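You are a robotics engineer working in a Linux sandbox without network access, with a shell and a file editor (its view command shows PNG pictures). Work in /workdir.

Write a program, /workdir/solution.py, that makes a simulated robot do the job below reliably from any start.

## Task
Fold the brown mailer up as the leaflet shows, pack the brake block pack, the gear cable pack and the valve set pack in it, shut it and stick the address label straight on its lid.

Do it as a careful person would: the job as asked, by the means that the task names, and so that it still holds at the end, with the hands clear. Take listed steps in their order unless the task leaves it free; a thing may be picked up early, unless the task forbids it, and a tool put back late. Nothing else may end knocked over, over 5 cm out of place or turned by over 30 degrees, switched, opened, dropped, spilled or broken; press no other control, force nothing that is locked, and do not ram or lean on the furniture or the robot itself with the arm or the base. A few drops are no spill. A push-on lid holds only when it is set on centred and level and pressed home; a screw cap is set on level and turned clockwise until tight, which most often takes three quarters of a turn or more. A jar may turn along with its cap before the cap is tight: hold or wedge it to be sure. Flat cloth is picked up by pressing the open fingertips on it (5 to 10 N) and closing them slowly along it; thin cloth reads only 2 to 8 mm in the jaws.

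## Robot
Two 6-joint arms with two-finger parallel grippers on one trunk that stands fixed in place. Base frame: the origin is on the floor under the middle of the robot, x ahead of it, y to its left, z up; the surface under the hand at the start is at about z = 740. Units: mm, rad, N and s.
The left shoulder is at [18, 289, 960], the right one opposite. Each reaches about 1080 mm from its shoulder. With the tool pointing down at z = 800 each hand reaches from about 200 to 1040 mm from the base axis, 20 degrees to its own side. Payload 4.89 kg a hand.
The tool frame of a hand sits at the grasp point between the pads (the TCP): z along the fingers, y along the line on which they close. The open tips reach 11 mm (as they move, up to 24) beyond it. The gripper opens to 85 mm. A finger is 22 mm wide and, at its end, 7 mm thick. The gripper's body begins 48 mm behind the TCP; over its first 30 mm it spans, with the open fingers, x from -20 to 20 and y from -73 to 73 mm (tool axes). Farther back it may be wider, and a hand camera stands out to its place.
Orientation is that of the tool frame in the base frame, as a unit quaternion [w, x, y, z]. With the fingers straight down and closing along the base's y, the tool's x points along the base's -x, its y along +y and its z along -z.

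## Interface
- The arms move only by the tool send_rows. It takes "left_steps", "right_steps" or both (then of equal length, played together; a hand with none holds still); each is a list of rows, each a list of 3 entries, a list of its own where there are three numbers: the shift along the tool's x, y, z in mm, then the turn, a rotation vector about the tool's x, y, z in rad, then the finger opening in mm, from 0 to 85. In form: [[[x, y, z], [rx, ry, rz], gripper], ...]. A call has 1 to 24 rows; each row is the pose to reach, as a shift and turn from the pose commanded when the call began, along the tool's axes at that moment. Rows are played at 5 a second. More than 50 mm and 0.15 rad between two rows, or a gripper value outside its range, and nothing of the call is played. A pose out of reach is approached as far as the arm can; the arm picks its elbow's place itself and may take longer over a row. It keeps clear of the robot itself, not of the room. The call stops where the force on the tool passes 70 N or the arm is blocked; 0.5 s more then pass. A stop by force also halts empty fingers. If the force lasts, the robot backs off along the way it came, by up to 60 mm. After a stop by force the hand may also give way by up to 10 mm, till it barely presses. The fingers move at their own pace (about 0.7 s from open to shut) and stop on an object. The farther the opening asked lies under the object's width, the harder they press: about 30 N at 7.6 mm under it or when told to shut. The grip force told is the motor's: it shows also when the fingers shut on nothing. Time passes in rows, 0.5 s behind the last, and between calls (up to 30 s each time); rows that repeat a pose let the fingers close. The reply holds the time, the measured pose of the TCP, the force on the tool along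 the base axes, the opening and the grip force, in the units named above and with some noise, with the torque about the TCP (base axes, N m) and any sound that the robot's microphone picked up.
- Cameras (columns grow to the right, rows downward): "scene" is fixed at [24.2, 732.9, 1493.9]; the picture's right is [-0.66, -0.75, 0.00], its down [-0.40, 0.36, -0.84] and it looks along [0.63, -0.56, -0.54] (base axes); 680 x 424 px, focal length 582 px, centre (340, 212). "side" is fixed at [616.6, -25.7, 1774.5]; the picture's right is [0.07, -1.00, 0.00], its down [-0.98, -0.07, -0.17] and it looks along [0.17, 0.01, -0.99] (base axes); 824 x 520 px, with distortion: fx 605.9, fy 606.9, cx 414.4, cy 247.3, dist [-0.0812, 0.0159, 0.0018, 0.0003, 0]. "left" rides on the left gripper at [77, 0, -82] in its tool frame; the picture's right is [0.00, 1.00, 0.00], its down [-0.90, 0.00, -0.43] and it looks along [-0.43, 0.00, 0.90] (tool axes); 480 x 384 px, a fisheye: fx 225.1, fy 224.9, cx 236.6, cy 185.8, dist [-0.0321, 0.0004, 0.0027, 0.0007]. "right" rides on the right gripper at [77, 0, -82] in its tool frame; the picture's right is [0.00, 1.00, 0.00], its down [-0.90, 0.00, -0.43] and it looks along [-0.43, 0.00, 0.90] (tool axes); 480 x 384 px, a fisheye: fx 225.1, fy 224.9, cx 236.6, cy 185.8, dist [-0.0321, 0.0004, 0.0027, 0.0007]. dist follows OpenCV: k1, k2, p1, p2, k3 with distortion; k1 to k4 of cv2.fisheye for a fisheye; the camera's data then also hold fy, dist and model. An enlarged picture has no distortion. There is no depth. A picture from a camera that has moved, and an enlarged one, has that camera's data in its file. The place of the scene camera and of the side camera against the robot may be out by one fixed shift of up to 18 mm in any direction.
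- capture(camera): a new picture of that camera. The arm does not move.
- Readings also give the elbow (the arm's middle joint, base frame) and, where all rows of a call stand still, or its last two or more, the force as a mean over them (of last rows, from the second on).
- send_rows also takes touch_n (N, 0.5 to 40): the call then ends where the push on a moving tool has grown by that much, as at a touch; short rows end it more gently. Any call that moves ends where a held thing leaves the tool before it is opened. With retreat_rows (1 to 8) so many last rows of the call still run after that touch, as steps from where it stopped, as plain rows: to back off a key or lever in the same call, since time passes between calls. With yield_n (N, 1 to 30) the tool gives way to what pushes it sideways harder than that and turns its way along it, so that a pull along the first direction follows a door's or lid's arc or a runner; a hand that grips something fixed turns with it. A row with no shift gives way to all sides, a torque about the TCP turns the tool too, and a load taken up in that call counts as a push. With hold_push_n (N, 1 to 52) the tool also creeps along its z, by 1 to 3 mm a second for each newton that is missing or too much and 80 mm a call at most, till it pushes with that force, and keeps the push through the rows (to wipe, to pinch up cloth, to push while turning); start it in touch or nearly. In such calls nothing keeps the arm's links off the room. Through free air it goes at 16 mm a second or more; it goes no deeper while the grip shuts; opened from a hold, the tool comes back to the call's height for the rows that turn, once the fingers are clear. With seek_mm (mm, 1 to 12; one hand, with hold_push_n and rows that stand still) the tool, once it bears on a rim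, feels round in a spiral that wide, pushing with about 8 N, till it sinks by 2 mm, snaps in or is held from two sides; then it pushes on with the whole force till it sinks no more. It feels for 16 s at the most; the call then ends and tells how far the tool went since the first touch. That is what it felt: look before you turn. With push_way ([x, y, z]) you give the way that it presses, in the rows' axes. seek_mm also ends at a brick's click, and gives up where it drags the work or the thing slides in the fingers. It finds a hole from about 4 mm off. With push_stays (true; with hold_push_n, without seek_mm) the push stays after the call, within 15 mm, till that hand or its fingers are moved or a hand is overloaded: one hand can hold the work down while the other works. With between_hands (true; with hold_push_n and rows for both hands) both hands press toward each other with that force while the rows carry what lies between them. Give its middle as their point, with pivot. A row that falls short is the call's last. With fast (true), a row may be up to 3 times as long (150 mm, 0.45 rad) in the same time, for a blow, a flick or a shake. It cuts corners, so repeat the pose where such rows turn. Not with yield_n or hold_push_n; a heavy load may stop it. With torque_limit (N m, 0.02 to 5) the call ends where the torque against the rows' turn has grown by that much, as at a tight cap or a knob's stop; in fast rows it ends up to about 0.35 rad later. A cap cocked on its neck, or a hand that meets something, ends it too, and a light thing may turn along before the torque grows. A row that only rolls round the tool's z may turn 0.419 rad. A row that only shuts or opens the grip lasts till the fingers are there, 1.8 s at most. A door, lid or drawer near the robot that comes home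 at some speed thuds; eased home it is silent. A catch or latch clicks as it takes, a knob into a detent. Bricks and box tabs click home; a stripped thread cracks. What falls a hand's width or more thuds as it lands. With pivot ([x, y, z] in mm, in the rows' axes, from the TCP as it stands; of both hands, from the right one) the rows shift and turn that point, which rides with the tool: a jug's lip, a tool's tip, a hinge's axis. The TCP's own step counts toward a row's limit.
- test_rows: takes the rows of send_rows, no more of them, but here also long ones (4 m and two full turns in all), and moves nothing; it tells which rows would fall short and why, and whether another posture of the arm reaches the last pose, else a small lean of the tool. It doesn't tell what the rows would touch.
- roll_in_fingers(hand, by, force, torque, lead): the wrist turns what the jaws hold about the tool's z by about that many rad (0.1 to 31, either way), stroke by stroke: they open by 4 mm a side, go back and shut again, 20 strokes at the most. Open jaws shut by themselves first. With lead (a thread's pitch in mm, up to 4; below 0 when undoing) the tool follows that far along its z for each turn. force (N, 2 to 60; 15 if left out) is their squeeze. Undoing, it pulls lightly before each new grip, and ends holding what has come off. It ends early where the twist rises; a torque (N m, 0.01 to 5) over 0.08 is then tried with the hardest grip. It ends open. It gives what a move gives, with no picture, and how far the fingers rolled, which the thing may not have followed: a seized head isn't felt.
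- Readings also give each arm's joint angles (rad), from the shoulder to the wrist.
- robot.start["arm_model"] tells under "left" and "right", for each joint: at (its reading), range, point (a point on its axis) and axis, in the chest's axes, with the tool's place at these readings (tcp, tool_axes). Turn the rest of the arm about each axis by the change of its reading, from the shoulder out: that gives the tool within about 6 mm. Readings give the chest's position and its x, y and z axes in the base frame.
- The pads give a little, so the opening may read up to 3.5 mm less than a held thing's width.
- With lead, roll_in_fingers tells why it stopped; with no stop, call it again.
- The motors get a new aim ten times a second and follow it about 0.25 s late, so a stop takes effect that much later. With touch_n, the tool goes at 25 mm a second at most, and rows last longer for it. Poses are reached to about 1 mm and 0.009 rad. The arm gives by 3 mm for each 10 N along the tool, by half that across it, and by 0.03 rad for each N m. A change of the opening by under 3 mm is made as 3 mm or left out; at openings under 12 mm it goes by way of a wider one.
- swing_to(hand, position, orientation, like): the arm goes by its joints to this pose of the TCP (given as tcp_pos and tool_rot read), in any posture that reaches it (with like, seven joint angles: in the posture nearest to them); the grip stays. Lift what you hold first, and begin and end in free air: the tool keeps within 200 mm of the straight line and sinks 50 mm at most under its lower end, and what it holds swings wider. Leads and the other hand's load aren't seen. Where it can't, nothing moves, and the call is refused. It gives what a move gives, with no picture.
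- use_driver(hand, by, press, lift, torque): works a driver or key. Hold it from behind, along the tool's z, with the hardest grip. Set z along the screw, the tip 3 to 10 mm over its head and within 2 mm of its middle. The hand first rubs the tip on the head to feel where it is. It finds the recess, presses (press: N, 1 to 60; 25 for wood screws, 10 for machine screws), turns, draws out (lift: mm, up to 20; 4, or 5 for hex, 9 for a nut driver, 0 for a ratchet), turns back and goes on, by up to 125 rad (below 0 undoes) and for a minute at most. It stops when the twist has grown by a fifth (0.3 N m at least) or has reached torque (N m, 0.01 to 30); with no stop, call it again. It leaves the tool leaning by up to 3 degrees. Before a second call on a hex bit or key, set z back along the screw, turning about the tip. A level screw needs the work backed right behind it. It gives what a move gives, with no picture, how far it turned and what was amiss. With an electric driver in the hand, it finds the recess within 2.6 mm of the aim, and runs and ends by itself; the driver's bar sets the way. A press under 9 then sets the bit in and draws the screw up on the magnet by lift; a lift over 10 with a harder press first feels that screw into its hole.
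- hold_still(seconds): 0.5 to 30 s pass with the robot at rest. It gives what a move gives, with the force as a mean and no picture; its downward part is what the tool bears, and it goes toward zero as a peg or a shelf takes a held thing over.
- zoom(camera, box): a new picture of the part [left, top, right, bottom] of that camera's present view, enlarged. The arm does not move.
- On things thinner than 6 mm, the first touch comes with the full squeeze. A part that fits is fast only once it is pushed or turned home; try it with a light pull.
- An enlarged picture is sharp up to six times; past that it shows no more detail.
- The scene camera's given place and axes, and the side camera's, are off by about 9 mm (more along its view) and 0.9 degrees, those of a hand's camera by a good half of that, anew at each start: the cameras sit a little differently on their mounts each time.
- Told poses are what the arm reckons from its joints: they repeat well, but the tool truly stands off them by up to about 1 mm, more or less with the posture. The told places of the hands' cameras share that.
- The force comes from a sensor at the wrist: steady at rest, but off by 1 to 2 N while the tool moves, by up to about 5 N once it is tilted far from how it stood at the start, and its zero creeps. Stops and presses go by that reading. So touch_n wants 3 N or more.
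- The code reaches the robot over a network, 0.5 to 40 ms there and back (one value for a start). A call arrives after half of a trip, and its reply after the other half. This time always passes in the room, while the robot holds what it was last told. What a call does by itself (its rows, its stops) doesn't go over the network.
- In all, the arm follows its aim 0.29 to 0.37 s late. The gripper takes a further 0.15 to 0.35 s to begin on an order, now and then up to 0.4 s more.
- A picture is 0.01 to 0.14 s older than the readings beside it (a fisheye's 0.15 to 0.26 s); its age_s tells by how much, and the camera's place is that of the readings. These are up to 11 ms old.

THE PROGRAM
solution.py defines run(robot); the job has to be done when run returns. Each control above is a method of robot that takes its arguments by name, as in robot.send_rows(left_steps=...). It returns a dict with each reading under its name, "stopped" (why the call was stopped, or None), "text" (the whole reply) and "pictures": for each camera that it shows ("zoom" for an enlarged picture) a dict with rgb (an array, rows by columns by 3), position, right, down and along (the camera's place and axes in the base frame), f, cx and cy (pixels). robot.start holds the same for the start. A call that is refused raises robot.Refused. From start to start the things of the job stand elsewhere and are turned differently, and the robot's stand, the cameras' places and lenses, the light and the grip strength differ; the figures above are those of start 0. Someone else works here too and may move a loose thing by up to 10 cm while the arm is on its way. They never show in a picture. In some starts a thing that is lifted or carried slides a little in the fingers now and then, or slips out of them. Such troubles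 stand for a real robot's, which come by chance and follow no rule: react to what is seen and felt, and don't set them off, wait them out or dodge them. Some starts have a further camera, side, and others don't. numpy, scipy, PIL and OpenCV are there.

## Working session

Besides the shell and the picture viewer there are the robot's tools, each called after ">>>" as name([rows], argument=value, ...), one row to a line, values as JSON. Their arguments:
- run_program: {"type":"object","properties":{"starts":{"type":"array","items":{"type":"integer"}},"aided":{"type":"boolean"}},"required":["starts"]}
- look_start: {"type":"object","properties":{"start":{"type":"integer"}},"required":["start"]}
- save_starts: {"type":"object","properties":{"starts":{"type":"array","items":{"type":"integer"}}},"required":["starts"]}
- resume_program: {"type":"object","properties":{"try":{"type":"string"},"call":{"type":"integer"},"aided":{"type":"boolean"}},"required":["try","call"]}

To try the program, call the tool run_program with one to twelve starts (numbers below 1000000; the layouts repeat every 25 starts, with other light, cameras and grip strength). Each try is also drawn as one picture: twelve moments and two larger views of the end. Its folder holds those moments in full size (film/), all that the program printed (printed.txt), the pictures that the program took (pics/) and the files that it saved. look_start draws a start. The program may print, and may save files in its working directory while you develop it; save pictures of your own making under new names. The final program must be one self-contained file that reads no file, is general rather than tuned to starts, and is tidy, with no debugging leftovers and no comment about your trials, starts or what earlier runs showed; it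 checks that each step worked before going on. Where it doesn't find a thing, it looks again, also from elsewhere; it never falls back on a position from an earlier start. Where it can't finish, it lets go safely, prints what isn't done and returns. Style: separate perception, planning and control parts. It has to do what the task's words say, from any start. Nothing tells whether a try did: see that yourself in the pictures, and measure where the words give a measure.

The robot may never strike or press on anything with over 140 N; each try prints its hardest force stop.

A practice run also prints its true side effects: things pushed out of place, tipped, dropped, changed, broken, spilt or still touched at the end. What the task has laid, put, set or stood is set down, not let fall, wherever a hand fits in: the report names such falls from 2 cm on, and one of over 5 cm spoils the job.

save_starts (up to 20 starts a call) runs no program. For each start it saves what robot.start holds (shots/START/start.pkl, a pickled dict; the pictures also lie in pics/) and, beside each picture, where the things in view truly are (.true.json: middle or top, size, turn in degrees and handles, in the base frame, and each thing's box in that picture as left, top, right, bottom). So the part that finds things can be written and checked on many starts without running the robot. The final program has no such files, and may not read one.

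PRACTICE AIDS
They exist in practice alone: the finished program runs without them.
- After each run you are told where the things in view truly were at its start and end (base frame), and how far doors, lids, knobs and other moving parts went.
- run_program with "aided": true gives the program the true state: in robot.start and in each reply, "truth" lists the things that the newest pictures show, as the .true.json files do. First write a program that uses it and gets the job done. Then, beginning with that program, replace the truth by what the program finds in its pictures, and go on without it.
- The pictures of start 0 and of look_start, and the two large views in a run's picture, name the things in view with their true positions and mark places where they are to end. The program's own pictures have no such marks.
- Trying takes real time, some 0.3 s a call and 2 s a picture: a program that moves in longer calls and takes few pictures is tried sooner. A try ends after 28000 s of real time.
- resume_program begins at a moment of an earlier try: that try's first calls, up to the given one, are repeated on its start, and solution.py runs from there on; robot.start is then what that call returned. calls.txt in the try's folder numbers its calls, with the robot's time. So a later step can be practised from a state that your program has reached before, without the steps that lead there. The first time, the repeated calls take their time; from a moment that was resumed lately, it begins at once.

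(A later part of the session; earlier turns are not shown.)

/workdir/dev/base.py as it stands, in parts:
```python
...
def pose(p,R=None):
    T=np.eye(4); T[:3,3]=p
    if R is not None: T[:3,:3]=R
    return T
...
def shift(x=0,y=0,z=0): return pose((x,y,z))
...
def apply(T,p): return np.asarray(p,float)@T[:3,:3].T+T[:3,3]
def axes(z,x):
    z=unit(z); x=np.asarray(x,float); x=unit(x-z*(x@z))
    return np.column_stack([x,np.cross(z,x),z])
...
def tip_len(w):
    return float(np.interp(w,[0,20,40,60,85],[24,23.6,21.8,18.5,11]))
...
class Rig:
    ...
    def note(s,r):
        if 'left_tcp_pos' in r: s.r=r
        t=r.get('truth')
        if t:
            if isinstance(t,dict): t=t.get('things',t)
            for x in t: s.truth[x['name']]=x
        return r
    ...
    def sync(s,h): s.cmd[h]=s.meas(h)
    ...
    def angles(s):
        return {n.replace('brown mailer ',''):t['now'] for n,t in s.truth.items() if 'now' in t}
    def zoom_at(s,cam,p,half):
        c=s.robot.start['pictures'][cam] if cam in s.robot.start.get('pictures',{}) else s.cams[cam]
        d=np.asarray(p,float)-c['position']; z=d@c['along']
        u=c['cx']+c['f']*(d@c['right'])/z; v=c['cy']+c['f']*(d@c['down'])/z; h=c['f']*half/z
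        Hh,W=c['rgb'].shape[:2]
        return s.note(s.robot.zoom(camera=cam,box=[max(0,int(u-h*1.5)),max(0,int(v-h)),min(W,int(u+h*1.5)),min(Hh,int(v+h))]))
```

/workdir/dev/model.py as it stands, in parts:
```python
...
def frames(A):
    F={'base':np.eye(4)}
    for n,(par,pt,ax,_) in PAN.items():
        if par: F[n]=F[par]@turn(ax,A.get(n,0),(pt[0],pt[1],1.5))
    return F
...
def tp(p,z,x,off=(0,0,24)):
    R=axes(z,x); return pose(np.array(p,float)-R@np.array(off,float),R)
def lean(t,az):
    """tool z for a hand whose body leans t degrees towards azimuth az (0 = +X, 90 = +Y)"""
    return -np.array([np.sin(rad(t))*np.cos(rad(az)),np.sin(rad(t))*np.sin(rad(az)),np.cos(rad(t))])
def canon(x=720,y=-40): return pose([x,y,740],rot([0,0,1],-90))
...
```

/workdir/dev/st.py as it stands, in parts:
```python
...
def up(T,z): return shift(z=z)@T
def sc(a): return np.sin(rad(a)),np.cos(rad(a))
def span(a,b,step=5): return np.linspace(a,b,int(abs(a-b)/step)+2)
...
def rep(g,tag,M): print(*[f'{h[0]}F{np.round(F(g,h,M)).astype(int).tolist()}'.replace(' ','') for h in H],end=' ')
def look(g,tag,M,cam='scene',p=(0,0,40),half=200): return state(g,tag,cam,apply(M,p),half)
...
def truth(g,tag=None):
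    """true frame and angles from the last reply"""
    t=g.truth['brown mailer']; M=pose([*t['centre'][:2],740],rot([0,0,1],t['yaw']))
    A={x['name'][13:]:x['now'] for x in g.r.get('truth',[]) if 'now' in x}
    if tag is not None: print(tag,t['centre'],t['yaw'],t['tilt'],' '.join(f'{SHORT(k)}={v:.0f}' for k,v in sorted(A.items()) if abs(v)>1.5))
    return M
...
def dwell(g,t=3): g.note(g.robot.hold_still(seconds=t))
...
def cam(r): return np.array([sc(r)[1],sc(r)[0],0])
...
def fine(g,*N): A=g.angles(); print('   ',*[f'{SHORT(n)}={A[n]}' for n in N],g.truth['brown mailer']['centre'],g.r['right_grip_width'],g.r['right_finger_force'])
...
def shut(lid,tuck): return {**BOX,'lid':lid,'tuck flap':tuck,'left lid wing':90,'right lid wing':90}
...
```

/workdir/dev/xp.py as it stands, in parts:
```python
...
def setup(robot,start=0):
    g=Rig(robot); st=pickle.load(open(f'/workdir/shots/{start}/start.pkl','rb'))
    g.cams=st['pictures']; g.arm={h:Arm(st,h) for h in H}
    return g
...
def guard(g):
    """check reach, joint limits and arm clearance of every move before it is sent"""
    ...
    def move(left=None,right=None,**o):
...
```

>>> resume_program(try="045_start0", call=211, aided=true)

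```text
start 0: the program ran to its end; ended at 577 s after 20 calls; force stops 0; side effects: order box lid is still touched; order box flap is still touched; order box left roll is still touched; picture: runs/046_start0/film.png
truly, at the start (base frame, mm): brown mailer middle [746.0, -34.0, 741.0], turned -92.0 degrees; brake block pack middle [907.0, -231.0, 749.0], turned -174.0 degrees; brown mailer inside top [750.0, -35.0, 743.0], turned -92.0 degrees; gear cable pack middle [697.0, -347.0, 748.0], turned 96.0 degrees; valve set pack middle [807.0, -354.0, 748.0], turned -116.0 degrees; address label middle [879.0, 333.0, 800.0], turned -57.0 degrees; brown mailer left front ear middle [668.0, 82.0, 741.0], turned to -0.0 degrees (shut 90.0, open 0.0); brown mailer front wall middle [663.0, -32.0, 741.0], turned to 0.0 degrees (shut 90.0, open 0.0); brown mailer left outer wall middle [750.0, 89.0, 741.0], turned to -0.0 degrees (shut 90.0, open 0.0); brown mailer left wall top middle [751.0, 121.0, 741.0], turned to 0.0 degrees (shut 90.0, open 0.0); brown mailer left inner wall middle [752.0, 154.0, 741.0], turned to 0.0 degrees (shut 90.0, open 0.0); brown mailer left back ear middle [832.0, 77.0, 741.0], turned to 0.0 degrees (shut 90.0, open 0.0); brown mailer right front ear middle [660.0, -145.0, 741.0], turned to -0.0 degrees (shut 90.0, open 0.0); brown mailer back wall middle [830.0, -37.0, 741.0], turned to -0.0 degrees (shut 90.0, open 0.0); brown mailer right outer wall middle [742.0, -157.0, 741.0], turned to -0.0 degrees (shut 90.0, open 0.0); brown mailer right inner wall middle [740.0, -222.0, 741.0], turned to 0.0 degrees (shut 90.0, open 0.0)
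truly, at the end (base frame, mm): brown mailer middle [665.0, -13.0, 741.0], turned -90.0 degrees; brake block pack middle [670.0, -21.0, 752.0], turned -179.0 degrees; gear cable pack middle [672.0, 30.0, 751.0], turned 180.0 degrees; valve set pack middle [670.0, -64.0, 751.0], turned -178.0 degrees; address label middle [879.0, 333.0, 800.0], turned -57.0 degrees; brown mailer left wall top middle [665.0, 76.0, 801.0], turned to 84.8 degrees (shut 90.0, open 0.0); brown mailer tuck flap middle [620.0, -14.0, 808.0], turned to 107.6 degrees (shut 90.0, open 0.0); brown mailer left lid wing middle [661.0, 68.0, 797.0], turned to 91.4 degrees (shut 90.0, open 0.0); brown mailer lid middle [670.0, -13.0, 818.0], turned to 71.0 degrees (shut 90.0, open 0.0); brown mailer left outer wall middle [664.0, 80.0, 771.0], turned to 90.4 degrees (shut 90.0, open 0.0); brown mailer left inner wall middle [665.0, 72.0, 772.0], turned to 94.5 degrees (shut 90.0, open 0.0); brown mailer left front ear middle [634.0, 76.0, 770.0], turned to 90.0 degrees (shut 90.0, open 0.0); brown mailer front wall middle [611.0, -14.0, 771.0], turned to 89.6 degrees (shut 90.0, open 0.0); brown mailer right lid wing middle [663.0, -95.0, 797.0], turned to 90.5 degrees (shut 90.0, open 0.0); brown mailer right wall top middle [666.0, -104.0, 801.0], turned to 84.6 degrees (shut 90.0, open 0.0); brown mailer back wall middle [719.0, -13.0, 771.0], turned to 90.0 degrees (shut 90.0, open 0.0)
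truly, parts that move: brown mailer left front ear turns from 90 (shut) to 0 (open) degrees: -0 at the start, -0 to 90 on the way, 90 at the end; brown mailer front wall turns from 90 (shut) to 0 (open) degrees: 0 at the start, 0 to 89.6 on the way, 89.6 at the end; brown mailer left outer wall turns from 90 (shut) to 0 (open) degrees: -0 at the start, -0 to 90.4 on the way, 90.4 at the end; brown mailer left wall top turns from 90 (shut) to 0 (open) degrees: 0 at the start, 0 to 84.8 on the way, 84.8 at the end; brown mailer left inner wall turns from 90 (shut) to 0 (open) degrees: 0 at the start, 0 to 94.6 on the way, 94.5 at the end; brown mailer left back ear turns from 90 (shut) to 0 (open) degrees: 0 at the start, 0 to 90 on the way, 90 at the end; brown mailer right front ear turns from 90 (shut) to 0 (open) degrees: -0 at the start, -0 to -0 on the way, -0 at the end; brown mailer back wall turns from 90 (shut) to 0 (open) degrees: -0 at the start, -0 to 91.3 on the way, 90 at the end
bear left [-2.6, 0.9, 21.6] 2
look [([663.0, -13.0, 741.0], -90.0, 0)] {'left wall top': 84.7, 'left outer wall': 89.8, 'left inner wall': 94.6, 'left lid wing': 91.4, 'left front ear': 89.5, 'front wall': 89.5, 'back wall': 90.2, 'right lid wing': 90.6}
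lF[-1,-2,21] rF[5,0,4] twisted [664.0, -13.0, 742.0] -90.0 0 bw=89 fw=90 lfe=90 liw=95 llw=91 low=90 lwt=85 lid=-3 rlw=91 tf=90
lF[-2,-2,20] rF[4,2,4] (25, 52) [664.0, -13.0, 742.0] -90.0 0 bw=91 fw=90 lfe=90 liw=95 llw=91 low=90 lwt=85 lid=23 rlw=91 tf=53
lF[-2,-2,21] rF[6,1,6] (46, 39) [664.0, -13.0, 742.0] -90.0 0 bw=91 fw=90 lfe=90 liw=94 llw=91 low=90 lwt=85 lid=44 rlw=91 tf=40
lF[-3,-2,20] rF[4,0,3] eased [664.0, -13.0, 742.0] -90.0 0 bw=89 fw=90 lfe=90 liw=94 llw=91 low=90 lwt=85 lid=22 rlw=91 tf=46
let go [664.0, -13.0, 741.0] -90.0 0 bw=89 fw=90 lfe=90 liw=94 llw=91 low=90 lwt=85 lid=21 rlw=91 tf=46
lF[-3,-3,22] rF[1,0,2] (40, 55, 0, 10) [664.0, -13.0, 741.0] -90.0 0 bw=90 fw=90 lfe=90 liw=94 llw=91 low=90 lwt=85 lid=38 rlw=90 tf=61
lF[-2,-3,22] rF[0,-1,3] (48, 80, 5, 6) [664.0, -13.0, 741.0] -90.0 0 fw=90 lfe=90 liw=94 llw=91 low=90 lwt=85 lid=46 rlw=90 rwt=85 tf=80
   STOP: stopped in row 7 (right hand): the held thing left the tool; the comma
lF[-2,0,10] rF[-1,-2,4] (50, 117, 18, 0) [665.0, -13.0, 741.0] -90.0 0 fw=90 lfe=90 liw=94 llw=91 low=90 lwt=85 lid=50 rlw=90 rwt=85 tf=112
lF[-2,-1,10] rF[1,0,3] (62, 117, 25, 0) [665.0, -13.0, 741.0] -90.0 0 fw=90 lfe=90 liw=94 llw=91 low=90 lwt=85 lid=62 rlw=90 rwt=85 tf=112
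lF[-2,-1,10] rF[2,-3,5] (70, 113, 25, 0) [665.0, -13.0, 741.0] -90.0 0 fw=90 lfe=90 liw=94 llw=91 low=90 lwt=85 lid=71 rlw=90 rwt=85 tf=108
look [([665.0, -13.0, 741.0], -90.0, 0)] {'left wall top': 84.8, 'tuck flap': 107.6, 'left lid wing': 91.4, 'lid': 71.0, 'left outer wall': 90.4, 'left inner wall': 94.5, 'left front ear': 90.0, 'left back ear': 90.0, 'front wall': 89.6, 'right lid wing': 90.5}
look [([665.0, -13.0, 741.0], -90.0, 0)] {'left wall top': 84.8, 'tuck flap': 107.6, 'left lid wing': 91.4, 'lid': 71.0, 'left outer wall': 90.4, 'left inner wall': 94.5, 'left front ear': 90.0, 'front wall': 89.6, 'right lid wing': 90.5, 'right wall top': 84.6}
```

```bash
cd /workdir; cat >> dev/st.py <<'E'
def push(lid,w,extra=0,t=25,d=40):
    """rear fingertip on the lid"""
    R=axes(lean(t,-90),(1,0,0)); y=R[:,1]*np.sign(R[1,1]); p=apply(model.frames(shut(lid,90))['lid'],(0,217.5-d,extra))
    return pose(p-y*w/2-R[:,2]*tip_len(w),R),w
E
cat > solution.py <<'E'
import sys,os,time
sys.path.insert(0,'/workdir/dev')
from st import *
def run(robot):
    g=guard(setup(robot)); M=model.canon(665,-13); g.grip.update(left=60,right=44)
    look(g,'look',M,'scene',p=(0,-20,60),half=60)
    P=lambda *a:(M@push(*a)[0],a[1])
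    for a in((71,56),(76,66),(82,66),(86,66),(90,66),(90,66,2),(90,66,5)):
        g.move(right=[P(*a)],mm=3); rep(g,0,M); truth(g,a); fine(g,'lid','tuck flap')
    dwell(g)
    for a in((90,66,0),(87,66),(84,66),(80,66),(75,66)):
        g.move(right=[P(*a)],mm=3); rep(g,0,M); truth(g,a); fine(g,'lid','tuck flap')
    look(g,'look',M,'scene',p=(0,-20,60),half=60)
E
```

```text
(no output)
```

>>> resume_program(try="046_start0", call=231, aided=true)

```text
start 0: the program ran to its end; ended at 596 s after 15 calls; force stops 0; side effects: order box left roll is still touched; picture: runs/047_start0/film.png
truly, at the start (base frame, mm): brown mailer middle [746.0, -34.0, 741.0], turned -92.0 degrees; brake block pack middle [907.0, -231.0, 749.0], turned -174.0 degrees; brown mailer inside top [750.0, -35.0, 743.0], turned -92.0 degrees; gear cable pack middle [697.0, -347.0, 748.0], turned 96.0 degrees; valve set pack middle [807.0, -354.0, 748.0], turned -116.0 degrees; address label middle [879.0, 333.0, 800.0], turned -57.0 degrees; brown mailer left front ear middle [668.0, 82.0, 741.0], turned to -0.0 degrees (shut 90.0, open 0.0); brown mailer front wall middle [663.0, -32.0, 741.0], turned to 0.0 degrees (shut 90.0, open 0.0); brown mailer left outer wall middle [750.0, 89.0, 741.0], turned to -0.0 degrees (shut 90.0, open 0.0); brown mailer left wall top middle [751.0, 121.0, 741.0], turned to 0.0 degrees (shut 90.0, open 0.0); brown mailer left inner wall middle [752.0, 154.0, 741.0], turned to 0.0 degrees (shut 90.0, open 0.0); brown mailer left back ear middle [832.0, 77.0, 741.0], turned to 0.0 degrees (shut 90.0, open 0.0); brown mailer right front ear middle [660.0, -145.0, 741.0], turned to -0.0 degrees (shut 90.0, open 0.0);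 brown mailer back wall middle [830.0, -37.0, 741.0], turned to -0.0 degrees (shut 90.0, open 0.0); brown mailer right outer wall middle [742.0, -157.0, 741.0], turned to -0.0 degrees (shut 90.0, open 0.0); brown mailer right inner wall middle [740.0, -222.0, 741.0], turned to 0.0 degrees (shut 90.0, open 0.0)
truly, at the end (base frame, mm): brown mailer middle [665.0, -14.0, 741.0], turned -90.0 degrees; brake block pack middle [670.0, -21.0, 752.0], turned -179.0 degrees; gear cable pack middle [672.0, 30.0, 751.0], turned 180.0 degrees; valve set pack middle [670.0, -64.0, 751.0], turned -178.0 degrees; address label middle [879.0, 333.0, 800.0], turned -57.0 degrees; brown mailer left wall top middle [665.0, 76.0, 801.0], turned to 84.8 degrees (shut 90.0, open 0.0); brown mailer left lid wing middle [665.0, 68.0, 777.0], turned to 91.4 degrees (shut 90.0, open 0.0); brown mailer left outer wall middle [664.0, 79.0, 771.0], turned to 90.4 degrees (shut 90.0, open 0.0); brown mailer left inner wall middle [665.0, 72.0, 772.0], turned to 94.5 degrees (shut 90.0, open 0.0); brown mailer front wall middle [611.0, -14.0, 771.0], turned to 89.2 degrees (shut 90.0, open 0.0); brown mailer tuck flap middle [614.0, -14.0, 770.0], turned to 88.3 degrees (shut 90.0, open 0.0); brown mailer lid middle [666.0, -14.0, 798.0], turned to 91.3 degrees (shut 90.0, open 0.0); brown mailer right wall top middle [666.0, -104.0, 801.0], turned to 84.6 degrees (shut 90.0, open 0.0); brown mailer right lid wing middle [667.0, -95.0, 777.0], turned to 90.5 degrees (shut 90.0, open 0.0); brown mailer right front ear middle [635.0, -104.0, 770.0], turned to 89.5 degrees (shut 90.0, open 0.0); brown mailer right inner wall middle [666.0, -100.0, 772.0], turned to 94.6 degrees (shut 90.0, open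 0.0)
truly, parts that move: brown mailer left front ear turns from 90 (shut) to 0 (open) degrees: -0 at the start, -0 to 90 on the way, 90 at the end; brown mailer front wall turns from 90 (shut) to 0 (open) degrees: 0 at the start, 0 to 89.6 on the way, 89.2 at the end; brown mailer left outer wall turns from 90 (shut) to 0 (open) degrees: -0 at the start, -0 to 90.4 on the way, 90.4 at the end; brown mailer left wall top turns from 90 (shut) to 0 (open) degrees: 0 at the start, 0 to 84.8 on the way, 84.8 at the end; brown mailer left inner wall turns from 90 (shut) to 0 (open) degrees: 0 at the start, 0 to 94.6 on the way, 94.5 at the end; brown mailer left back ear turns from 90 (shut) to 0 (open) degrees: 0 at the start, 0 to 0 on the way, 0 at the end; brown mailer right front ear turns from 90 (shut) to 0 (open) degrees: -0 at the start, -0 to 89.5 on the way, 89.5 at the end; brown mailer back wall turns from 90 (shut) to 0 (open) degrees: -0 at the start, -0 to 91.3 on the way, 90.2 at the end
right wall top': 84.6, 'back wall': 90.0}
lF[-2,-1,10] rF[0,3,5] (71, 56) [665.0, -13.0, 741.0] -90.0 0 bw=90 fw=89 liw=94 llw=91 low=90 lwt=85 lid=69 rlw=90 rwt=85 tf=102
    lid=69.3 tf=102.2 [665.0, -13.0, 741.0] 57.3 1.6
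lF[-2,0,10] rF[0,1,1] (76, 66) [665.0, -14.0, 741.0] -90.0 0 fw=89 liw=94 llw=91 low=90 lwt=85 lid=75 rfe=90 rlw=90 rwt=85 tf=101
    lid=74.7 tf=101.0 [665.0, -14.0, 741.0] 67.2 0.1
lF[-2,-1,10] rF[0,2,3] (82, 66) [665.0, -14.0, 741.0] -90.0 0 fw=89 liw=94 llw=91 low=90 lwt=85 lid=80 rfe=90 rlw=90 rwt=85 tf=98
    lid=79.9 tf=98.0 [665.0, -14.0, 741.0] 67.6 1.5
lF[-2,-1,10] rF[1,1,3] (86, 66) [665.0, -14.0, 741.0] -90.0 0 fw=89 liw=94 llw=91 low=90 lwt=85 lid=84 rfe=90 rlw=90 rwt=85 tf=95
    lid=83.7 tf=95.2 [665.0, -14.0, 741.0] 67.6 1.5
lF[-2,-1,11] rF[0,2,3] (90, 66) [665.0, -14.0, 741.0] -90.0 0 fw=89 liw=94 llw=91 low=90 lwt=85 lid=88 rfe=90 rlw=90 rwt=85 tf=91
    lid=88.1 tf=91.4 [665.0, -14.0, 741.0] 67.6 1.3
lF[-2,-1,10] rF[1,3,3] (90, 66, 2) [665.0, -14.0, 741.0] -90.0 0 fw=89 liw=94 llw=91 low=90 lwt=85 lid=90 rfe=90 rlw=90 rwt=85 tf=89
    lid=90.3 tf=89.3 [665.0, -14.0, 741.0] 67.6 1.4
lF[-2,-1,10] rF[1,2,5] (90, 66, 5) [665.0, -14.0, 741.0] -90.0 0 fw=89 liw=94 llw=91 low=90 lwt=85 lid=91 rfe=90 rlw=90 rwt=85 tf=88
    lid=91.3 tf=88.3 [665.0, -14.0, 741.0] 67.6 1.7
lF[-2,-1,10] rF[0,2,1] (90, 66, 0) [665.0, -14.0, 741.0] -90.0 0 fw=89 liw=94 llw=91 low=90 lwt=85 lid=91 rfe=90 rlw=90 rwt=85 tf=88
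    lid=91.3 tf=88.3 [665.0, -14.0, 741.0] 67.2 0.1
lF[-2,-1,10] rF[0,1,0] (87, 66) [665.0, -14.0, 741.0] -90.0 0 fw=89 liw=94 llw=91 low=90 lwt=85 lid=91 rfe=90 rlw=90 rwt=85 tf=88
    lid=91.3 tf=88.3 [665.0, -14.0, 741.0] 67.2 0.2
lF[-2,-1,10] rF[0,2,0] (84, 66) [665.0, -14.0, 741.0] -90.0 0 fw=89 liw=94 llw=91 low=90 lwt=85 lid=91 rfe=90 rlw=90 rwt=85 tf=88
    lid=91.3 tf=88.3 [665.0, -14.0, 741.0] 67.2 0.1
lF[-2,-1,11] rF[0,1,1] (80, 66) [665.0, -14.0, 741.0] -90.0 0 fw=89 liw=94 llw=91 low=90 lwt=85 lid=91 rfe=90 rlw=90 rwt=85 tf=88
    lid=91.3 tf=88.3 [665.0, -14.0, 741.0] 67.2 0.0
lF[-2,-1,10] rF[0,2,0] (75, 66) [665.0, -14.0, 741.0] -90.0 0 fw=89 liw=94 llw=91 low=90 lwt=85 lid=91 rfe=90 rlw=90 rwt=85 tf=88
    lid=91.3 tf=88.3 [665.0, -14.0, 741.0] 67.2 0.1
look [([665.0, -14.0, 741.0], -90.0, 0)] {'left wall top': 84.8, 'left lid wing': 91.4, 'left outer wall': 90.4, 'left inner wall': 94.5, 'front wall': 89.2, 'tuck flap': 88.3, 'lid': 91.3, 'right wall top': 84.6, 'right lid wing': 90.5, 'right front ear': 89.5}
```

```bash
cd /workdir
cat >> dev/st.py <<'E'
# ---- label; its frame has y towards the printed top, the free end at y=-38
def nip(y=-26,t=62,z=0): return model.tp((0,y,z),lean(t,-90),(-1,0,0))
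E
cat > dev/mont.py <<'E'
import sys,cv2,glob,numpy as np
run=sys.argv[1]; W=int(sys.argv[2]) if len(sys.argv)>2 else 420; cols=int(sys.argv[3]) if len(sys.argv)>3 else 3
F=sorted(glob.glob(f'/workdir/runs/{run}*/pics/*.png'))
if len(sys.argv)>4: F=[F[int(i)] for i in sys.argv[4].split(',')]
H=int(W*0.66); ims=[]
for f in F:
    i=cv2.imread(f); k=min(W/i.shape[1],H/i.shape[0]); i=cv2.resize(i,None,fx=k,fy=k,interpolation=cv2.INTER_AREA); o=np.zeros((H,W,3),np.uint8); o[:min(H,i.shape[0]),:min(W,i.shape[1])]=i[:H,:W]
    cv2.putText(o,f.split('/')[-1][:3],(3,14),0,0.5,(0,255,255),1); ims.append(o)
while len(ims)%cols: ims.append(0*ims[0])
cv2.imwrite('/workdir/pics/t.png',np.vstack([np.hstack(ims[i:i+cols]) for i in range(0,len(ims),cols)]))
E
cat > solution.py <<'E'
import sys,os,time
sys.path.insert(0,'/workdir/dev')
from st import *
def run(robot):
    g=guard(setup(robot)); M=model.canon(665,-14); g.grip.update(left=60,right=66)
    g.move(left=[up(g.cmd['left'],120)],right=[up(g.cmd['right'],100)]); g.sync('left')
    g.move(right=[(M@model.tp((250,-30,150),lean(10,0),cam(-100)),0)])
    look(g,'look',M,'side',p=(0,0,60),half=70)
    L=pose((879,333,800),rot((0,0,1),-57))
    def see(tag,p=(0,0,-10),half=55):
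        g.zoom_at('scene',apply(L,p),half); t=g.truth['address label']; print(tag,t['centre'],t['size'],t['yaw'],t['tilt'],t['foot_top_z'],g.r['left_contact_force'],g.r['left_grip_width'],g.truth.get('label stand',{}).get('centre'))
    see('start'); print(g.truth['label stand'])
    N=L@nip()
    g.move(left=[(up(N@shift(z=-60),80),30),L@shift(y=-40)@nip()]); g.note(robot.capture(camera='left')); see('before')
    g.move(left=[N],mm=10); see('in')
    g.move(left=[(None,0)]); see('shut')
    g.move(left=[L@shift(y=2,z=10)@nip()],mm=5); see('up10')
    g.move(left=[L@shift(y=6,z=25)@nip()],mm=5); see('up25')
    g.move(left=[L@shift(y=8,z=50)@nip()],mm=5); see('up50',(0,0,20))
    g.move(left=[L@shift(y=8,z=90)@nip()],mm=10); see('up90',(0,0,70)); g.note(robot.capture(camera='left'))
E
```

```text
(no output)
```

>>> resume_program(try="047_start0", call=246, aided=true)

```text
start 0: the program crashed; ended at 602 s after 5 calls; force stops 0; side effects: none; picture: runs/048_start0/film.png
truly, at the start (base frame, mm): brown mailer middle [746.0, -34.0, 741.0], turned -92.0 degrees; brake block pack middle [907.0, -231.0, 749.0], turned -174.0 degrees; brown mailer inside top [750.0, -35.0, 743.0], turned -92.0 degrees; gear cable pack middle [697.0, -347.0, 748.0], turned 96.0 degrees; valve set pack middle [807.0, -354.0, 748.0], turned -116.0 degrees; address label middle [879.0, 333.0, 800.0], turned -57.0 degrees; brown mailer left front ear middle [668.0, 82.0, 741.0], turned to -0.0 degrees (shut 90.0, open 0.0); brown mailer front wall middle [663.0, -32.0, 741.0], turned to 0.0 degrees (shut 90.0, open 0.0); brown mailer left outer wall middle [750.0, 89.0, 741.0], turned to -0.0 degrees (shut 90.0, open 0.0); brown mailer left wall top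 middle [751.0, 121.0, 741.0], turned to 0.0 degrees (shut 90.0, open 0.0); brown mailer left inner wall middle [752.0, 154.0, 741.0], turned to 0.0 degrees (shut 90.0, open 0.0); brown mailer left back ear middle [832.0, 77.0, 741.0], turned to 0.0 degrees (shut 90.0, open 0.0); brown mailer right front ear middle [660.0, -145.0, 741.0], turned to -0.0 degrees (shut 90.0, open 0.0); brown mailer back wall middle [830.0, -37.0, 741.0], turned to -0.0 degrees (shut 90.0, open 0.0); brown mailer right outer wall middle [742.0, -157.0, 741.0], turned to -0.0 degrees (shut 90.0, open 0.0); brown mailer right inner wall middle [740.0, -222.0, 741.0], turned to 0.0 degrees (shut 90.0, open 0.0)
truly, at the end (base frame, mm): brown mailer middle [665.0, -14.0, 741.0], turned -90.0 degrees; address label middle [879.0, 333.0, 800.0], turned -57.0 degrees; brown mailer left wall top middle [665.0, 77.0, 801.0], turned to 84.8 degrees (shut 90.0, open 0.0); brown mailer left lid wing middle [665.0, 68.0, 777.0], turned to 91.4 degrees (shut 90.0, open 0.0); brown mailer left inner wall middle [665.0, 73.0, 772.0], turned to 94.5 degrees (shut 90.0, open 0.0); brown mailer left outer wall middle [664.0, 80.0, 771.0], turned to 89.5 degrees (shut 90.0, open 0.0); brown mailer lid middle [666.0, -14.0, 798.0], turned to 91.3 degrees (shut 90.0, open 0.0); brown mailer right wall top middle [666.0, -104.0, 801.0], turned to 84.6 degrees (shut 90.0, open 0.0); brown mailer tuck flap middle [614.0, -14.0, 770.0], turned to 88.3 degrees (shut 90.0, open 0.0); brown mailer front wall middle [611.0, -14.0, 771.0], turned to 89.2 degrees (shut 90.0, open 0.0); brown mailer back wall middle [719.0, -13.0, 771.0], turned to 91.2 degrees (shut 90.0, open 0.0); brown mailer right outer wall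 middle [666.0, -107.0, 771.0], turned to 89.5 degrees (shut 90.0, open 0.0); brown mailer right inner wall middle [666.0, -100.0, 772.0], turned to 94.6 degrees (shut 90.0, open 0.0); brown mailer right lid wing middle [667.0, -95.0, 777.0], turned to 90.5 degrees (shut 90.0, open 0.0); label stand middle [906.0, 350.0, 770.0], turned -57.0 degrees
truly, parts that move: brown mailer left front ear turns from 90 (shut) to 0 (open) degrees: -0 at the start, -0 to 89.5 on the way, 89.5 at the end; brown mailer front wall turns from 90 (shut) to 0 (open) degrees: 0 at the start, 0 to 89.6 on the way, 89.2 at the end; brown mailer left outer wall turns from 90 (shut) to 0 (open) degrees: -0 at the start, -0 to 90.4 on the way, 89.5 at the end; brown mailer left wall top turns from 90 (shut) to 0 (open) degrees: 0 at the start, 0 to 84.8 on the way, 84.8 at the end; brown mailer left inner wall turns from 90 (shut) to 0 (open) degrees: 0 at the start, 0 to 94.5 on the way, 94.5 at the end; brown mailer left back ear turns from 90 (shut) to 0 (open) degrees: 0 at the start, 0 to 89.5 on the way, 89.5 at the end; brown mailer right front ear turns from 90 (shut) to 0 (open) degrees: -0 at the start, -0 to 89.5 on the way, 89.5 at the end; brown mailer back wall turns from 90 (shut) to 0 (open) degrees: -0 at the start, -0 to 91.3 on the way, 91.2 at the end
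   STOP: stopped in row 3 (left hand): the held thing left the tool; the comman
look [([665.0, -14.0, 741.0], -90.0, 0)] {'left wall top': 84.8, 'left lid wing': 91.4, 'left inner wall': 94.5, 'left outer wall': 89.5, 'left front ear': 89.5, 'left back ear': 89.5, 'lid': 91.3, 'right wall top': 84.6, 'tuck flap': 88.3, 'front wall': 89.2, 'back wall': 91.2, 'right outer wall': 89.5, 'right front ear': 89.5}
start [879.0, 333.0, 800.0] [50.0, 76.0, 0.0] -57.0 0 [800.0, 801.0] [-0.6, 0.7, -0.7] 59.6 None
Traceback (most recent call last):
  File "solution.py", line 12, in run
    see('start'); print(g.truth['label stand'])
                        ~~~~~~~^^^^^^^^^^^^^^^
KeyError: 'label stand'
```

```bash
cd /workdir; sed -i "s/; print(g.truth\['label stand'\])//" solution.py
```

```text
(no output)
```

>>> resume_program(try="047_start0", call=246, aided=true)

```text
start 0: the program ran to its end; ended at 615 s after 21 calls; force stops 0; side effects: order label is still touched; picture: runs/049_start0/film.png
truly, at the start (base frame, mm): brown mailer middle [746.0, -34.0, 741.0], turned -92.0 degrees; brake block pack middle [907.0, -231.0, 749.0], turned -174.0 degrees; brown mailer inside top [750.0, -35.0, 743.0], turned -92.0 degrees; gear cable pack middle [697.0, -347.0, 748.0], turned 96.0 degrees; valve set pack middle [807.0, -354.0, 748.0], turned -116.0 degrees; address label middle [879.0, 333.0, 800.0], turned -57.0 degrees; brown mailer left front ear middle [668.0, 82.0, 741.0], turned to -0.0 degrees (shut 90.0, open 0.0); brown mailer front wall middle [663.0, -32.0, 741.0], turned to 0.0 degrees (shut 90.0, open 0.0); brown mailer left outer wall middle [750.0, 89.0, 741.0], turned to -0.0 degrees (shut 90.0, open 0.0); brown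 mailer left wall top middle [751.0, 121.0, 741.0], turned to 0.0 degrees (shut 90.0, open 0.0); brown mailer left inner wall middle [752.0, 154.0, 741.0], turned to 0.0 degrees (shut 90.0, open 0.0); brown mailer left back ear middle [832.0, 77.0, 741.0], turned to 0.0 degrees (shut 90.0, open 0.0); brown mailer right front ear middle [660.0, -145.0, 741.0], turned to -0.0 degrees (shut 90.0, open 0.0); brown mailer back wall middle [830.0, -37.0, 741.0], turned to -0.0 degrees (shut 90.0, open 0.0); brown mailer right outer wall middle [742.0, -157.0, 741.0], turned to -0.0 degrees (shut 90.0, open 0.0); brown mailer right inner wall middle [740.0, -222.0, 741.0], turned to 0.0 degrees (shut 90.0, open 0.0)
truly, at the end (base frame, mm): address label middle [883.0, 335.0, 876.0], turned -57.0 degrees; label stand middle [906.0, 350.0, 770.0], turned -57.0 degrees; brown mailer right wall top middle [666.0, -104.0, 801.0], turned to 84.6 degrees (shut 90.0, open 0.0); brown mailer right outer wall middle [666.0, -107.0, 771.0], turned to 89.5 degrees (shut 90.0, open 0.0); brown mailer right inner wall middle [666.0, -100.0, 772.0], turned to 94.6 degrees (shut 90.0, open 0.0); brown mailer right lid wing middle [667.0, -95.0, 777.0], turned to 90.5 degrees (shut 90.0, open 0.0); brown mailer lid middle [666.0, -14.0, 798.0], turned to 91.3 degrees (shut 90.0, open 0.0); brown mailer front wall middle [611.0, -14.0, 771.0], turned to 89.2 degrees (shut 90.0, open 0.0); brown mailer tuck flap middle [614.0, -14.0, 770.0], turned to 88.3 degrees (shut 90.0, open 0.0); brown mailer back wall middle [719.0, -13.0, 771.0], turned to 91.2 degrees (shut 90.0, open 0.0); brown mailer left wall top middle [665.0, 77.0, 801.0], turned to 84.8 degrees (shut 90.0, open 0.0);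 brown mailer left outer wall middle [664.0, 80.0, 771.0], turned to 89.5 degrees (shut 90.0, open 0.0); brown mailer left inner wall middle [665.0, 73.0, 772.0], turned to 94.5 degrees (shut 90.0, open 0.0); mailer leaflet middle [1146.0, 58.0, 873.0], turned -86.0 degrees
truly, parts that move: brown mailer left front ear turns from 90 (shut) to 0 (open) degrees: -0 at the start, -0 to 89.5 on the way, 89.5 at the end; brown mailer front wall turns from 90 (shut) to 0 (open) degrees: 0 at the start, 0 to 89.2 on the way, 89.2 at the end; brown mailer left outer wall turns from 90 (shut) to 0 (open) degrees: -0 at the start, -0 to 90.4 on the way, 89.5 at the end; brown mailer left wall top turns from 90 (shut) to 0 (open) degrees: 0 at the start, 0 to 84.8 on the way, 84.8 at the end; brown mailer left inner wall turns from 90 (shut) to 0 (open) degrees: 0 at the start, 0 to 94.5 on the way, 94.5 at the end; brown mailer left back ear turns from 90 (shut) to 0 (open) degrees: 0 at the start, 0 to 89.5 on the way, 89.5 at the end; brown mailer right front ear turns from 90 (shut) to 0 (open) degrees: -0 at the start, -0 to 89.5 on the way, 89.5 at the end; brown mailer back wall turns from 90 (shut) to 0 (open) degrees: -0 at the start, -0 to 91.2 on the way, 91.2 at the end
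   STOP: stopped in row 3 (left hand): the held thing left the tool; the comman
look [([665.0, -14.0, 741.0], -90.0, 0)] {'left wall top': 84.8, 'left lid wing': 91.4, 'left inner wall': 94.5, 'left outer wall': 89.5, 'left front ear': 89.5, 'left back ear': 89.5, 'lid': 91.3, 'right wall top': 84.6, 'tuck flap': 88.3, 'front wall': 89.2, 'back wall': 91.2, 'right outer wall': 89.5, 'right front ear': 89.5, 'right inner wall': 94.6}
start [879.0, 333.0, 800.0] [50.0, 76.0, 0.0] -57.0 0 [800.0, 801.0] [-0.6, 0.8, -0.6] 59.6 [906.0, 350.0, 770.0]
before [879.0, 333.0, 800.0] [50.0, 76.0, 0.0] -57.0 0 [800.0, 801.0] [1.1, -0.7, 0.3] 29.5 [906.0, 350.0, 770.0]
in [879.0, 333.0, 800.0] [50.0, 76.0, 0.0] -57.0 0 [800.0, 801.0] [1.1, -0.3, 1.1] 29.5 [906.0, 350.0, 770.0]
shut [880.0, 333.0, 806.0] [50.0, 76.0, 0.0] -57.0 0 [800.0, 811.0] [3.3, 1.4, 10.8] 0.8 [906.0, 350.0, 770.0]
up10 [881.0, 334.0, 808.0] [50.0, 76.0, 0.0] -57.0 5 [800.0, 815.0] [1.1, -0.4, -0.2] 0.4 [906.0, 350.0, 770.0]
up25 [883.0, 335.0, 815.0] [50.0, 76.0, 0.0] -57.0 23 [800.0, 830.0] [0.8, -0.2, 0.8] 0.4 [906.0, 350.0, 770.0]
up50 [882.0, 335.0, 835.0] [50.0, 76.0, 0.0] -57.0 33 [815.0, 855.0] [0.6, -0.9, 0.9] 0.4 [906.0, 350.0, 770.0]
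up90 [883.0, 335.0, 876.0] [50.0, 76.0, 0.0] -57.0 32 [856.0, 896.0] [1.1, -0.3, 0.9] 0.4 [906.0, 350.0, 770.0]
```

```bash
cd /workdir; python3 dev/mont.py 049 400 4; cut -c1-150 runs/049*/printed.txt | tail -9
```

```text
look [([665.0, -14.0, 741.0], -90.0, 0)] {'left wall top': 84.8, 'left lid wing': 91.4, 'left inner wall': 94.5, 'left outer wall': 89.5, 'left front 
start [879.0, 333.0, 800.0] [50.0, 76.0, 0.0] -57.0 0 [800.0, 801.0] [-0.6, 0.8, -0.6] 59.6 [906.0, 350.0, 770.0]
before [879.0, 333.0, 800.0] [50.0, 76.0, 0.0] -57.0 0 [800.0, 801.0] [1.1, -0.7, 0.3] 29.5 [906.0, 350.0, 770.0]
in [879.0, 333.0, 800.0] [50.0, 76.0, 0.0] -57.0 0 [800.0, 801.0] [1.1, -0.3, 1.1] 29.5 [906.0, 350.0, 770.0]
shut [880.0, 333.0, 806.0] [50.0, 76.0, 0.0] -57.0 0 [800.0, 811.0] [3.3, 1.4, 10.8] 0.8 [906.0, 350.0, 770.0]
up10 [881.0, 334.0, 808.0] [50.0, 76.0, 0.0] -57.0 5 [800.0, 815.0] [1.1, -0.4, -0.2] 0.4 [906.0, 350.0, 770.0]
up25 [883.0, 335.0, 815.0] [50.0, 76.0, 0.0] -57.0 23 [800.0, 830.0] [0.8, -0.2, 0.8] 0.4 [906.0, 350.0, 770.0]
up50 [882.0, 335.0, 835.0] [50.0, 76.0, 0.0] -57.0 33 [815.0, 855.0] [0.6, -0.9, 0.9] 0.4 [906.0, 350.0, 770.0]
up90 [883.0, 335.0, 876.0] [50.0, 76.0, 0.0] -57.0 32 [856.0, 896.0] [1.1, -0.3, 0.9] 0.4 [906.0, 350.0, 770.0]
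```

View /workdir/pics/t.png

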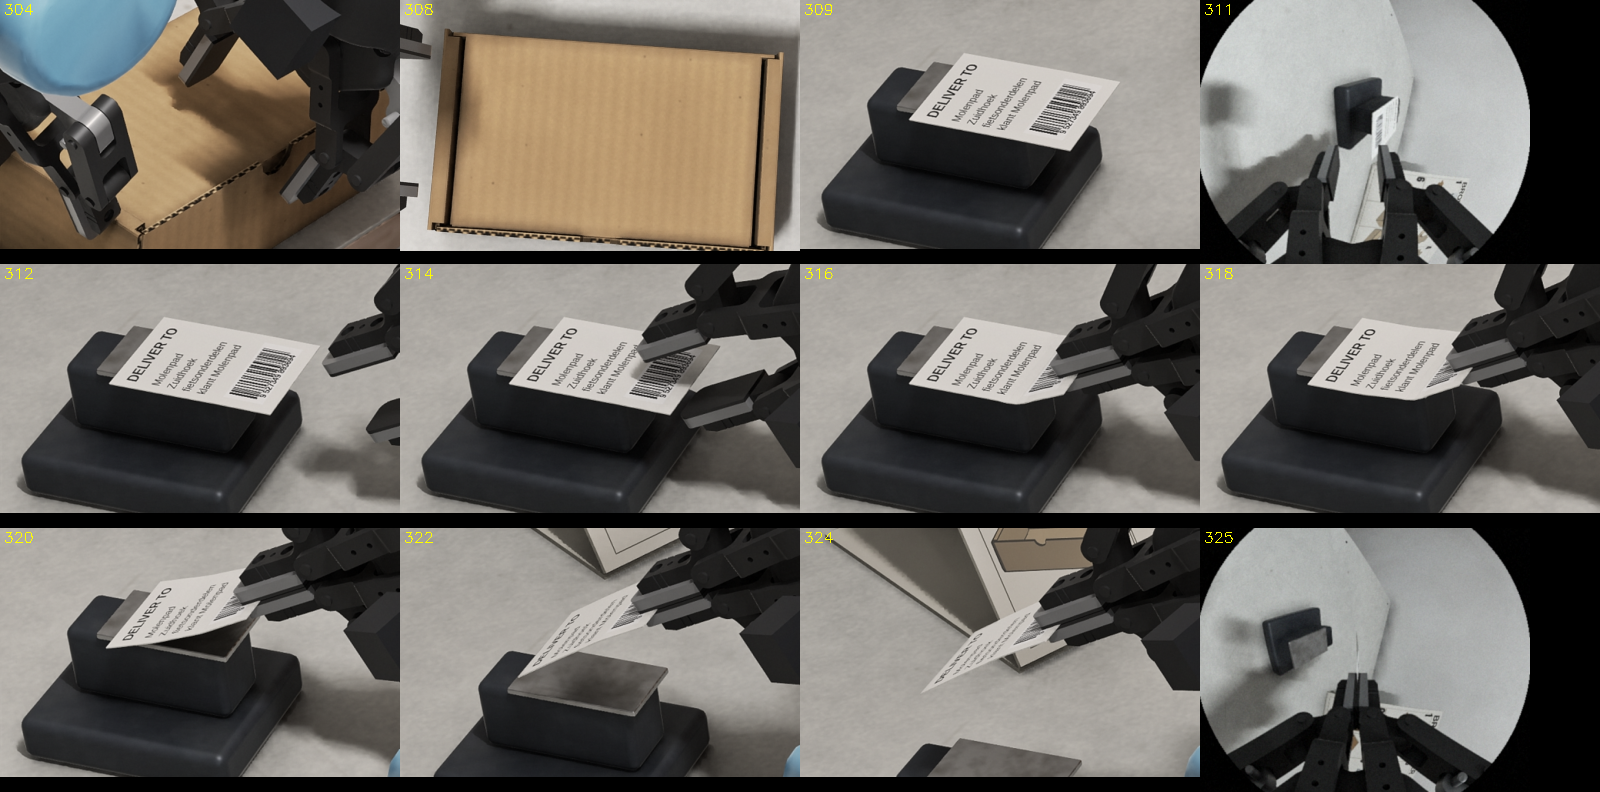

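```bash
cd /workdir; cat >> dev/st.py <<'E'
SPOT=pose((18,0,60.4),rot((1,0,0),1.3))
def lay(a): return SPOT@nip(38-64.5*sc(a)[1],62,64.5*sc(a)[0])
def thumb(y,z=0,x=0): return SPOT@model.tp((x,y,z),lean(15,0),(0,-1,0))
E
cat > solution.py <<'E'
import sys,os,time
sys.path.insert(0,'/workdir/dev')
from st import *
def run(robot):
    g=guard(setup(robot)); M=model.canon(665,-14); g.grip.update(left=0,right=0)
    def see(tag,cam='scene',half=50):
        g.zoom_at(cam,apply(M@SPOT,(0,0,10)),half); t=g.truth['address label']; print(tag,apply(inv(M),t['centre']),t['yaw'],t['tilt'],t['foot_top_z'],end=' '); rep(g,0,M); print(g.angles().get('lid'))
    g.move(left=[up(M@lay(32),50),up(M@lay(32),10)],carrying=True); see('above')
    g.move(left=[M@lay(32),M@lay(28)],mm=4,carrying=True); see(28)
    g.move(left=[M@lay(a) for a in span(28,8,3)],mm=4,carrying=True); see(8)
    g.move(right=[M@thumb(25,60,40),M@thumb(25,8)]); g.move(right=[M@thumb(25,-2)],mm=4); see('pressed','side')
    g.move(left=[(None,20)]); see('open')
    g.move(left=[M@shift(y=-12)@lay(8)],mm=4); see('out12')
    g.move(left=[M@shift(y=-40)@lay(8)],mm=6); see('out40')
    g.move(left=[M@shift(x=-150,y=-60,z=80)@lay(8)])
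    for y in(8,-10,-29):
        g.move(right=[up(g.cmd['right'],14),M@thumb(y,12),M@thumb(y,-2),M@thumb(y,-2)],mm=5); see(y)
    g.move(right=[M@thumb(0,60,150)]); see('end'); see('end','side')
E
tail -2 runs/049*/calls.txt
```

```text
266 614.5 s zoom
267 614.5 s capture
```

>>> resume_program(try="049_start0", call=267, aided=true)

```text
start 0: the program ran to its end; ended at 647 s after 25 calls; force stops 0; side effects: none; picture: runs/050_start0/film.png
truly, at the start (base frame, mm): brown mailer middle [746.0, -34.0, 741.0], turned -92.0 degrees; brake block pack middle [907.0, -231.0, 749.0], turned -174.0 degrees; brown mailer inside top [750.0, -35.0, 743.0], turned -92.0 degrees; gear cable pack middle [697.0, -347.0, 748.0], turned 96.0 degrees; valve set pack middle [807.0, -354.0, 748.0], turned -116.0 degrees; address label middle [879.0, 333.0, 800.0], turned -57.0 degrees; brown mailer left front ear middle [668.0, 82.0, 741.0], turned to -0.0 degrees (shut 90.0, open 0.0); brown mailer front wall middle [663.0, -32.0, 741.0], turned to 0.0 degrees (shut 90.0, open 0.0); brown mailer left outer wall middle [750.0, 89.0, 741.0], turned to -0.0 degrees (shut 90.0, open 0.0); brown mailer left wall top middle [751.0, 121.0, 741.0], turned to 0.0 degrees (shut 90.0, open 0.0); brown mailer left inner wall middle [752.0, 154.0, 741.0], turned to 0.0 degrees (shut 90.0, open 0.0); brown mailer left back ear middle [832.0, 77.0, 741.0], turned to 0.0 degrees (shut 90.0, open 0.0); brown mailer right front ear middle [660.0, -145.0, 741.0], turned to -0.0 degrees (shut 90.0, open 0.0); brown mailer back wall middle [830.0, -37.0, 741.0], turned to -0.0 degrees (shut 90.0, open 0.0); brown mailer right outer wall middle [742.0, -157.0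, 741.0], turned to -0.0 degrees (shut 90.0, open 0.0); brown mailer right inner wall middle [740.0, -222.0, 741.0], turned to 0.0 degrees (shut 90.0, open 0.0)
truly, at the end (base frame, mm): address label middle [663.0, -34.0, 800.0], turned -90.0 degrees; brown mailer right wall top middle [664.0, -104.0, 801.0], turned to 84.6 degrees (shut 90.0, open 0.0); brown mailer right outer wall middle [664.0, -107.0, 771.0], turned to 89.5 degrees (shut 90.0, open 0.0); brown mailer right lid wing middle [665.0, -96.0, 777.0], turned to 90.5 degrees (shut 90.0, open 0.0); brown mailer right inner wall middle [664.0, -100.0, 772.0], turned to 94.7 degrees (shut 90.0, open 0.0); brown mailer right back ear middle [694.0, -104.0, 769.0], turned to 89.5 degrees (shut 90.0, open 0.0); brown mailer left wall top middle [663.0, 76.0, 801.0], turned to 84.8 degrees (shut 90.0, open 0.0); brown mailer left outer wall middle [663.0, 80.0, 771.0], turned to 89.5 degrees (shut 90.0, open 0.0); brown mailer left inner wall middle [663.0, 72.0, 772.0], turned to 94.5 degrees (shut 90.0, open 0.0); brown mailer front wall middle [609.0, -14.0, 771.0], turned to 89.3 degrees (shut 90.0, open 0.0); brown mailer tuck flap middle [612.0, -14.0, 770.0], turned to 88.1 degrees (shut 90.0, open 0.0); brown mailer lid middle [664.0, -14.0, 798.0], turned to 91.4 degrees (shut 90.0, open 0.0); brown mailer back wall middle [717.0, -14.0, 771.0], turned to 91.1 degrees (shut 90.0, open 0.0); label stand middle [906.0, 350.0, 770.0], turned -57.0 degrees
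truly, parts that move: brown mailer left front ear turns from 90 (shut) to 0 (open) degrees: -0 at the start, -0 to -0 on the way, -0 at the end; brown mailer front wall turns from 90 (shut) to 0 (open) degrees: 0 at the start, 0 to 89.3 on the way, 89.3 at the end; brown mailer left outer wall turns from 90 (shut) to 0 (open) degrees: -0 at the start, -0 to 90.4 on the way, 89.5 at the end; brown mailer left wall top turns from 90 (shut) to 0 (open) degrees: 0 at the start, 0 to 84.8 on the way, 84.8 at the end; brown mailer left inner wall turns from 90 (shut) to 0 (open) degrees: 0 at the start, 0 to 94.5 on the way, 94.5 at the end; brown mailer left back ear turns from 90 (shut) to 0 (open) degrees: 0 at the start, 0 to 0 on the way, 0 at the end; brown mailer right front ear turns from 90 (shut) to 0 (open) degrees: -0 at the start, -0 to 89.5 on the way, 89.5 at the end; brown mailer back wall turns from 90 (shut) to 0 (open) degrees: -0 at the start, -0 to 91.2 on the way, 91.1 at the end
above [20.  5. 90.] -90.0 31 [811.0, 849.0] lF[0,1,2] rF[0,1,0] 91.3
28 [20.  4. 78.] -90.0 27 [801.0, 836.0] lF[1,1,1] rF[-1,1,0] 91.3
8 [20.  0. 68.] -90.0 0 [801.0, 814.0] lF[0,0,2] rF[-1,1,0] 91.3
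pressed [20.  0. 67.] -90.0 4 [800.0, 814.0] lF[0,1,1] rF[0,0,4] 91.2
open [20. -1. 65.] -90.0 8 [800.0, 811.0] lF[0,2,3] rF[0,0,4] 91.4
out12 [20. -2. 61.] -90.0 1 [800.0, 802.0] lF[0,4,4] rF[0,0,5] 91.3
out40 [20. -2. 60.] -90.0 3 [798.0, 802.0] lF[1,1,1] rF[0,0,5] 91.4
8 [20. -2. 60.] -90.0 3 [798.0, 802.0] lF[0,0,1] rF[0,2,3] 91.4
-10 [20. -2. 60.] -90.0 3 [798.0, 802.0] lF[0,0,1] rF[-1,1,3] 91.4
-29 [20. -2. 60.] -90.0 3 [798.0, 802.0] lF[1,0,1] rF[-1,2,3] 91.4
end [20. -2. 60.] -90.0 3 [798.0, 802.0] lF[0,0,1] rF[0,1,0] 91.4
end [20. -2. 60.] -90.0 3 [798.0, 802.0] lF[0,0,1] rF[0,1,0] 91.4
```

```bash
cd /workdir; python3 dev/mont.py 050 400 4
```

```text
(no output)
```

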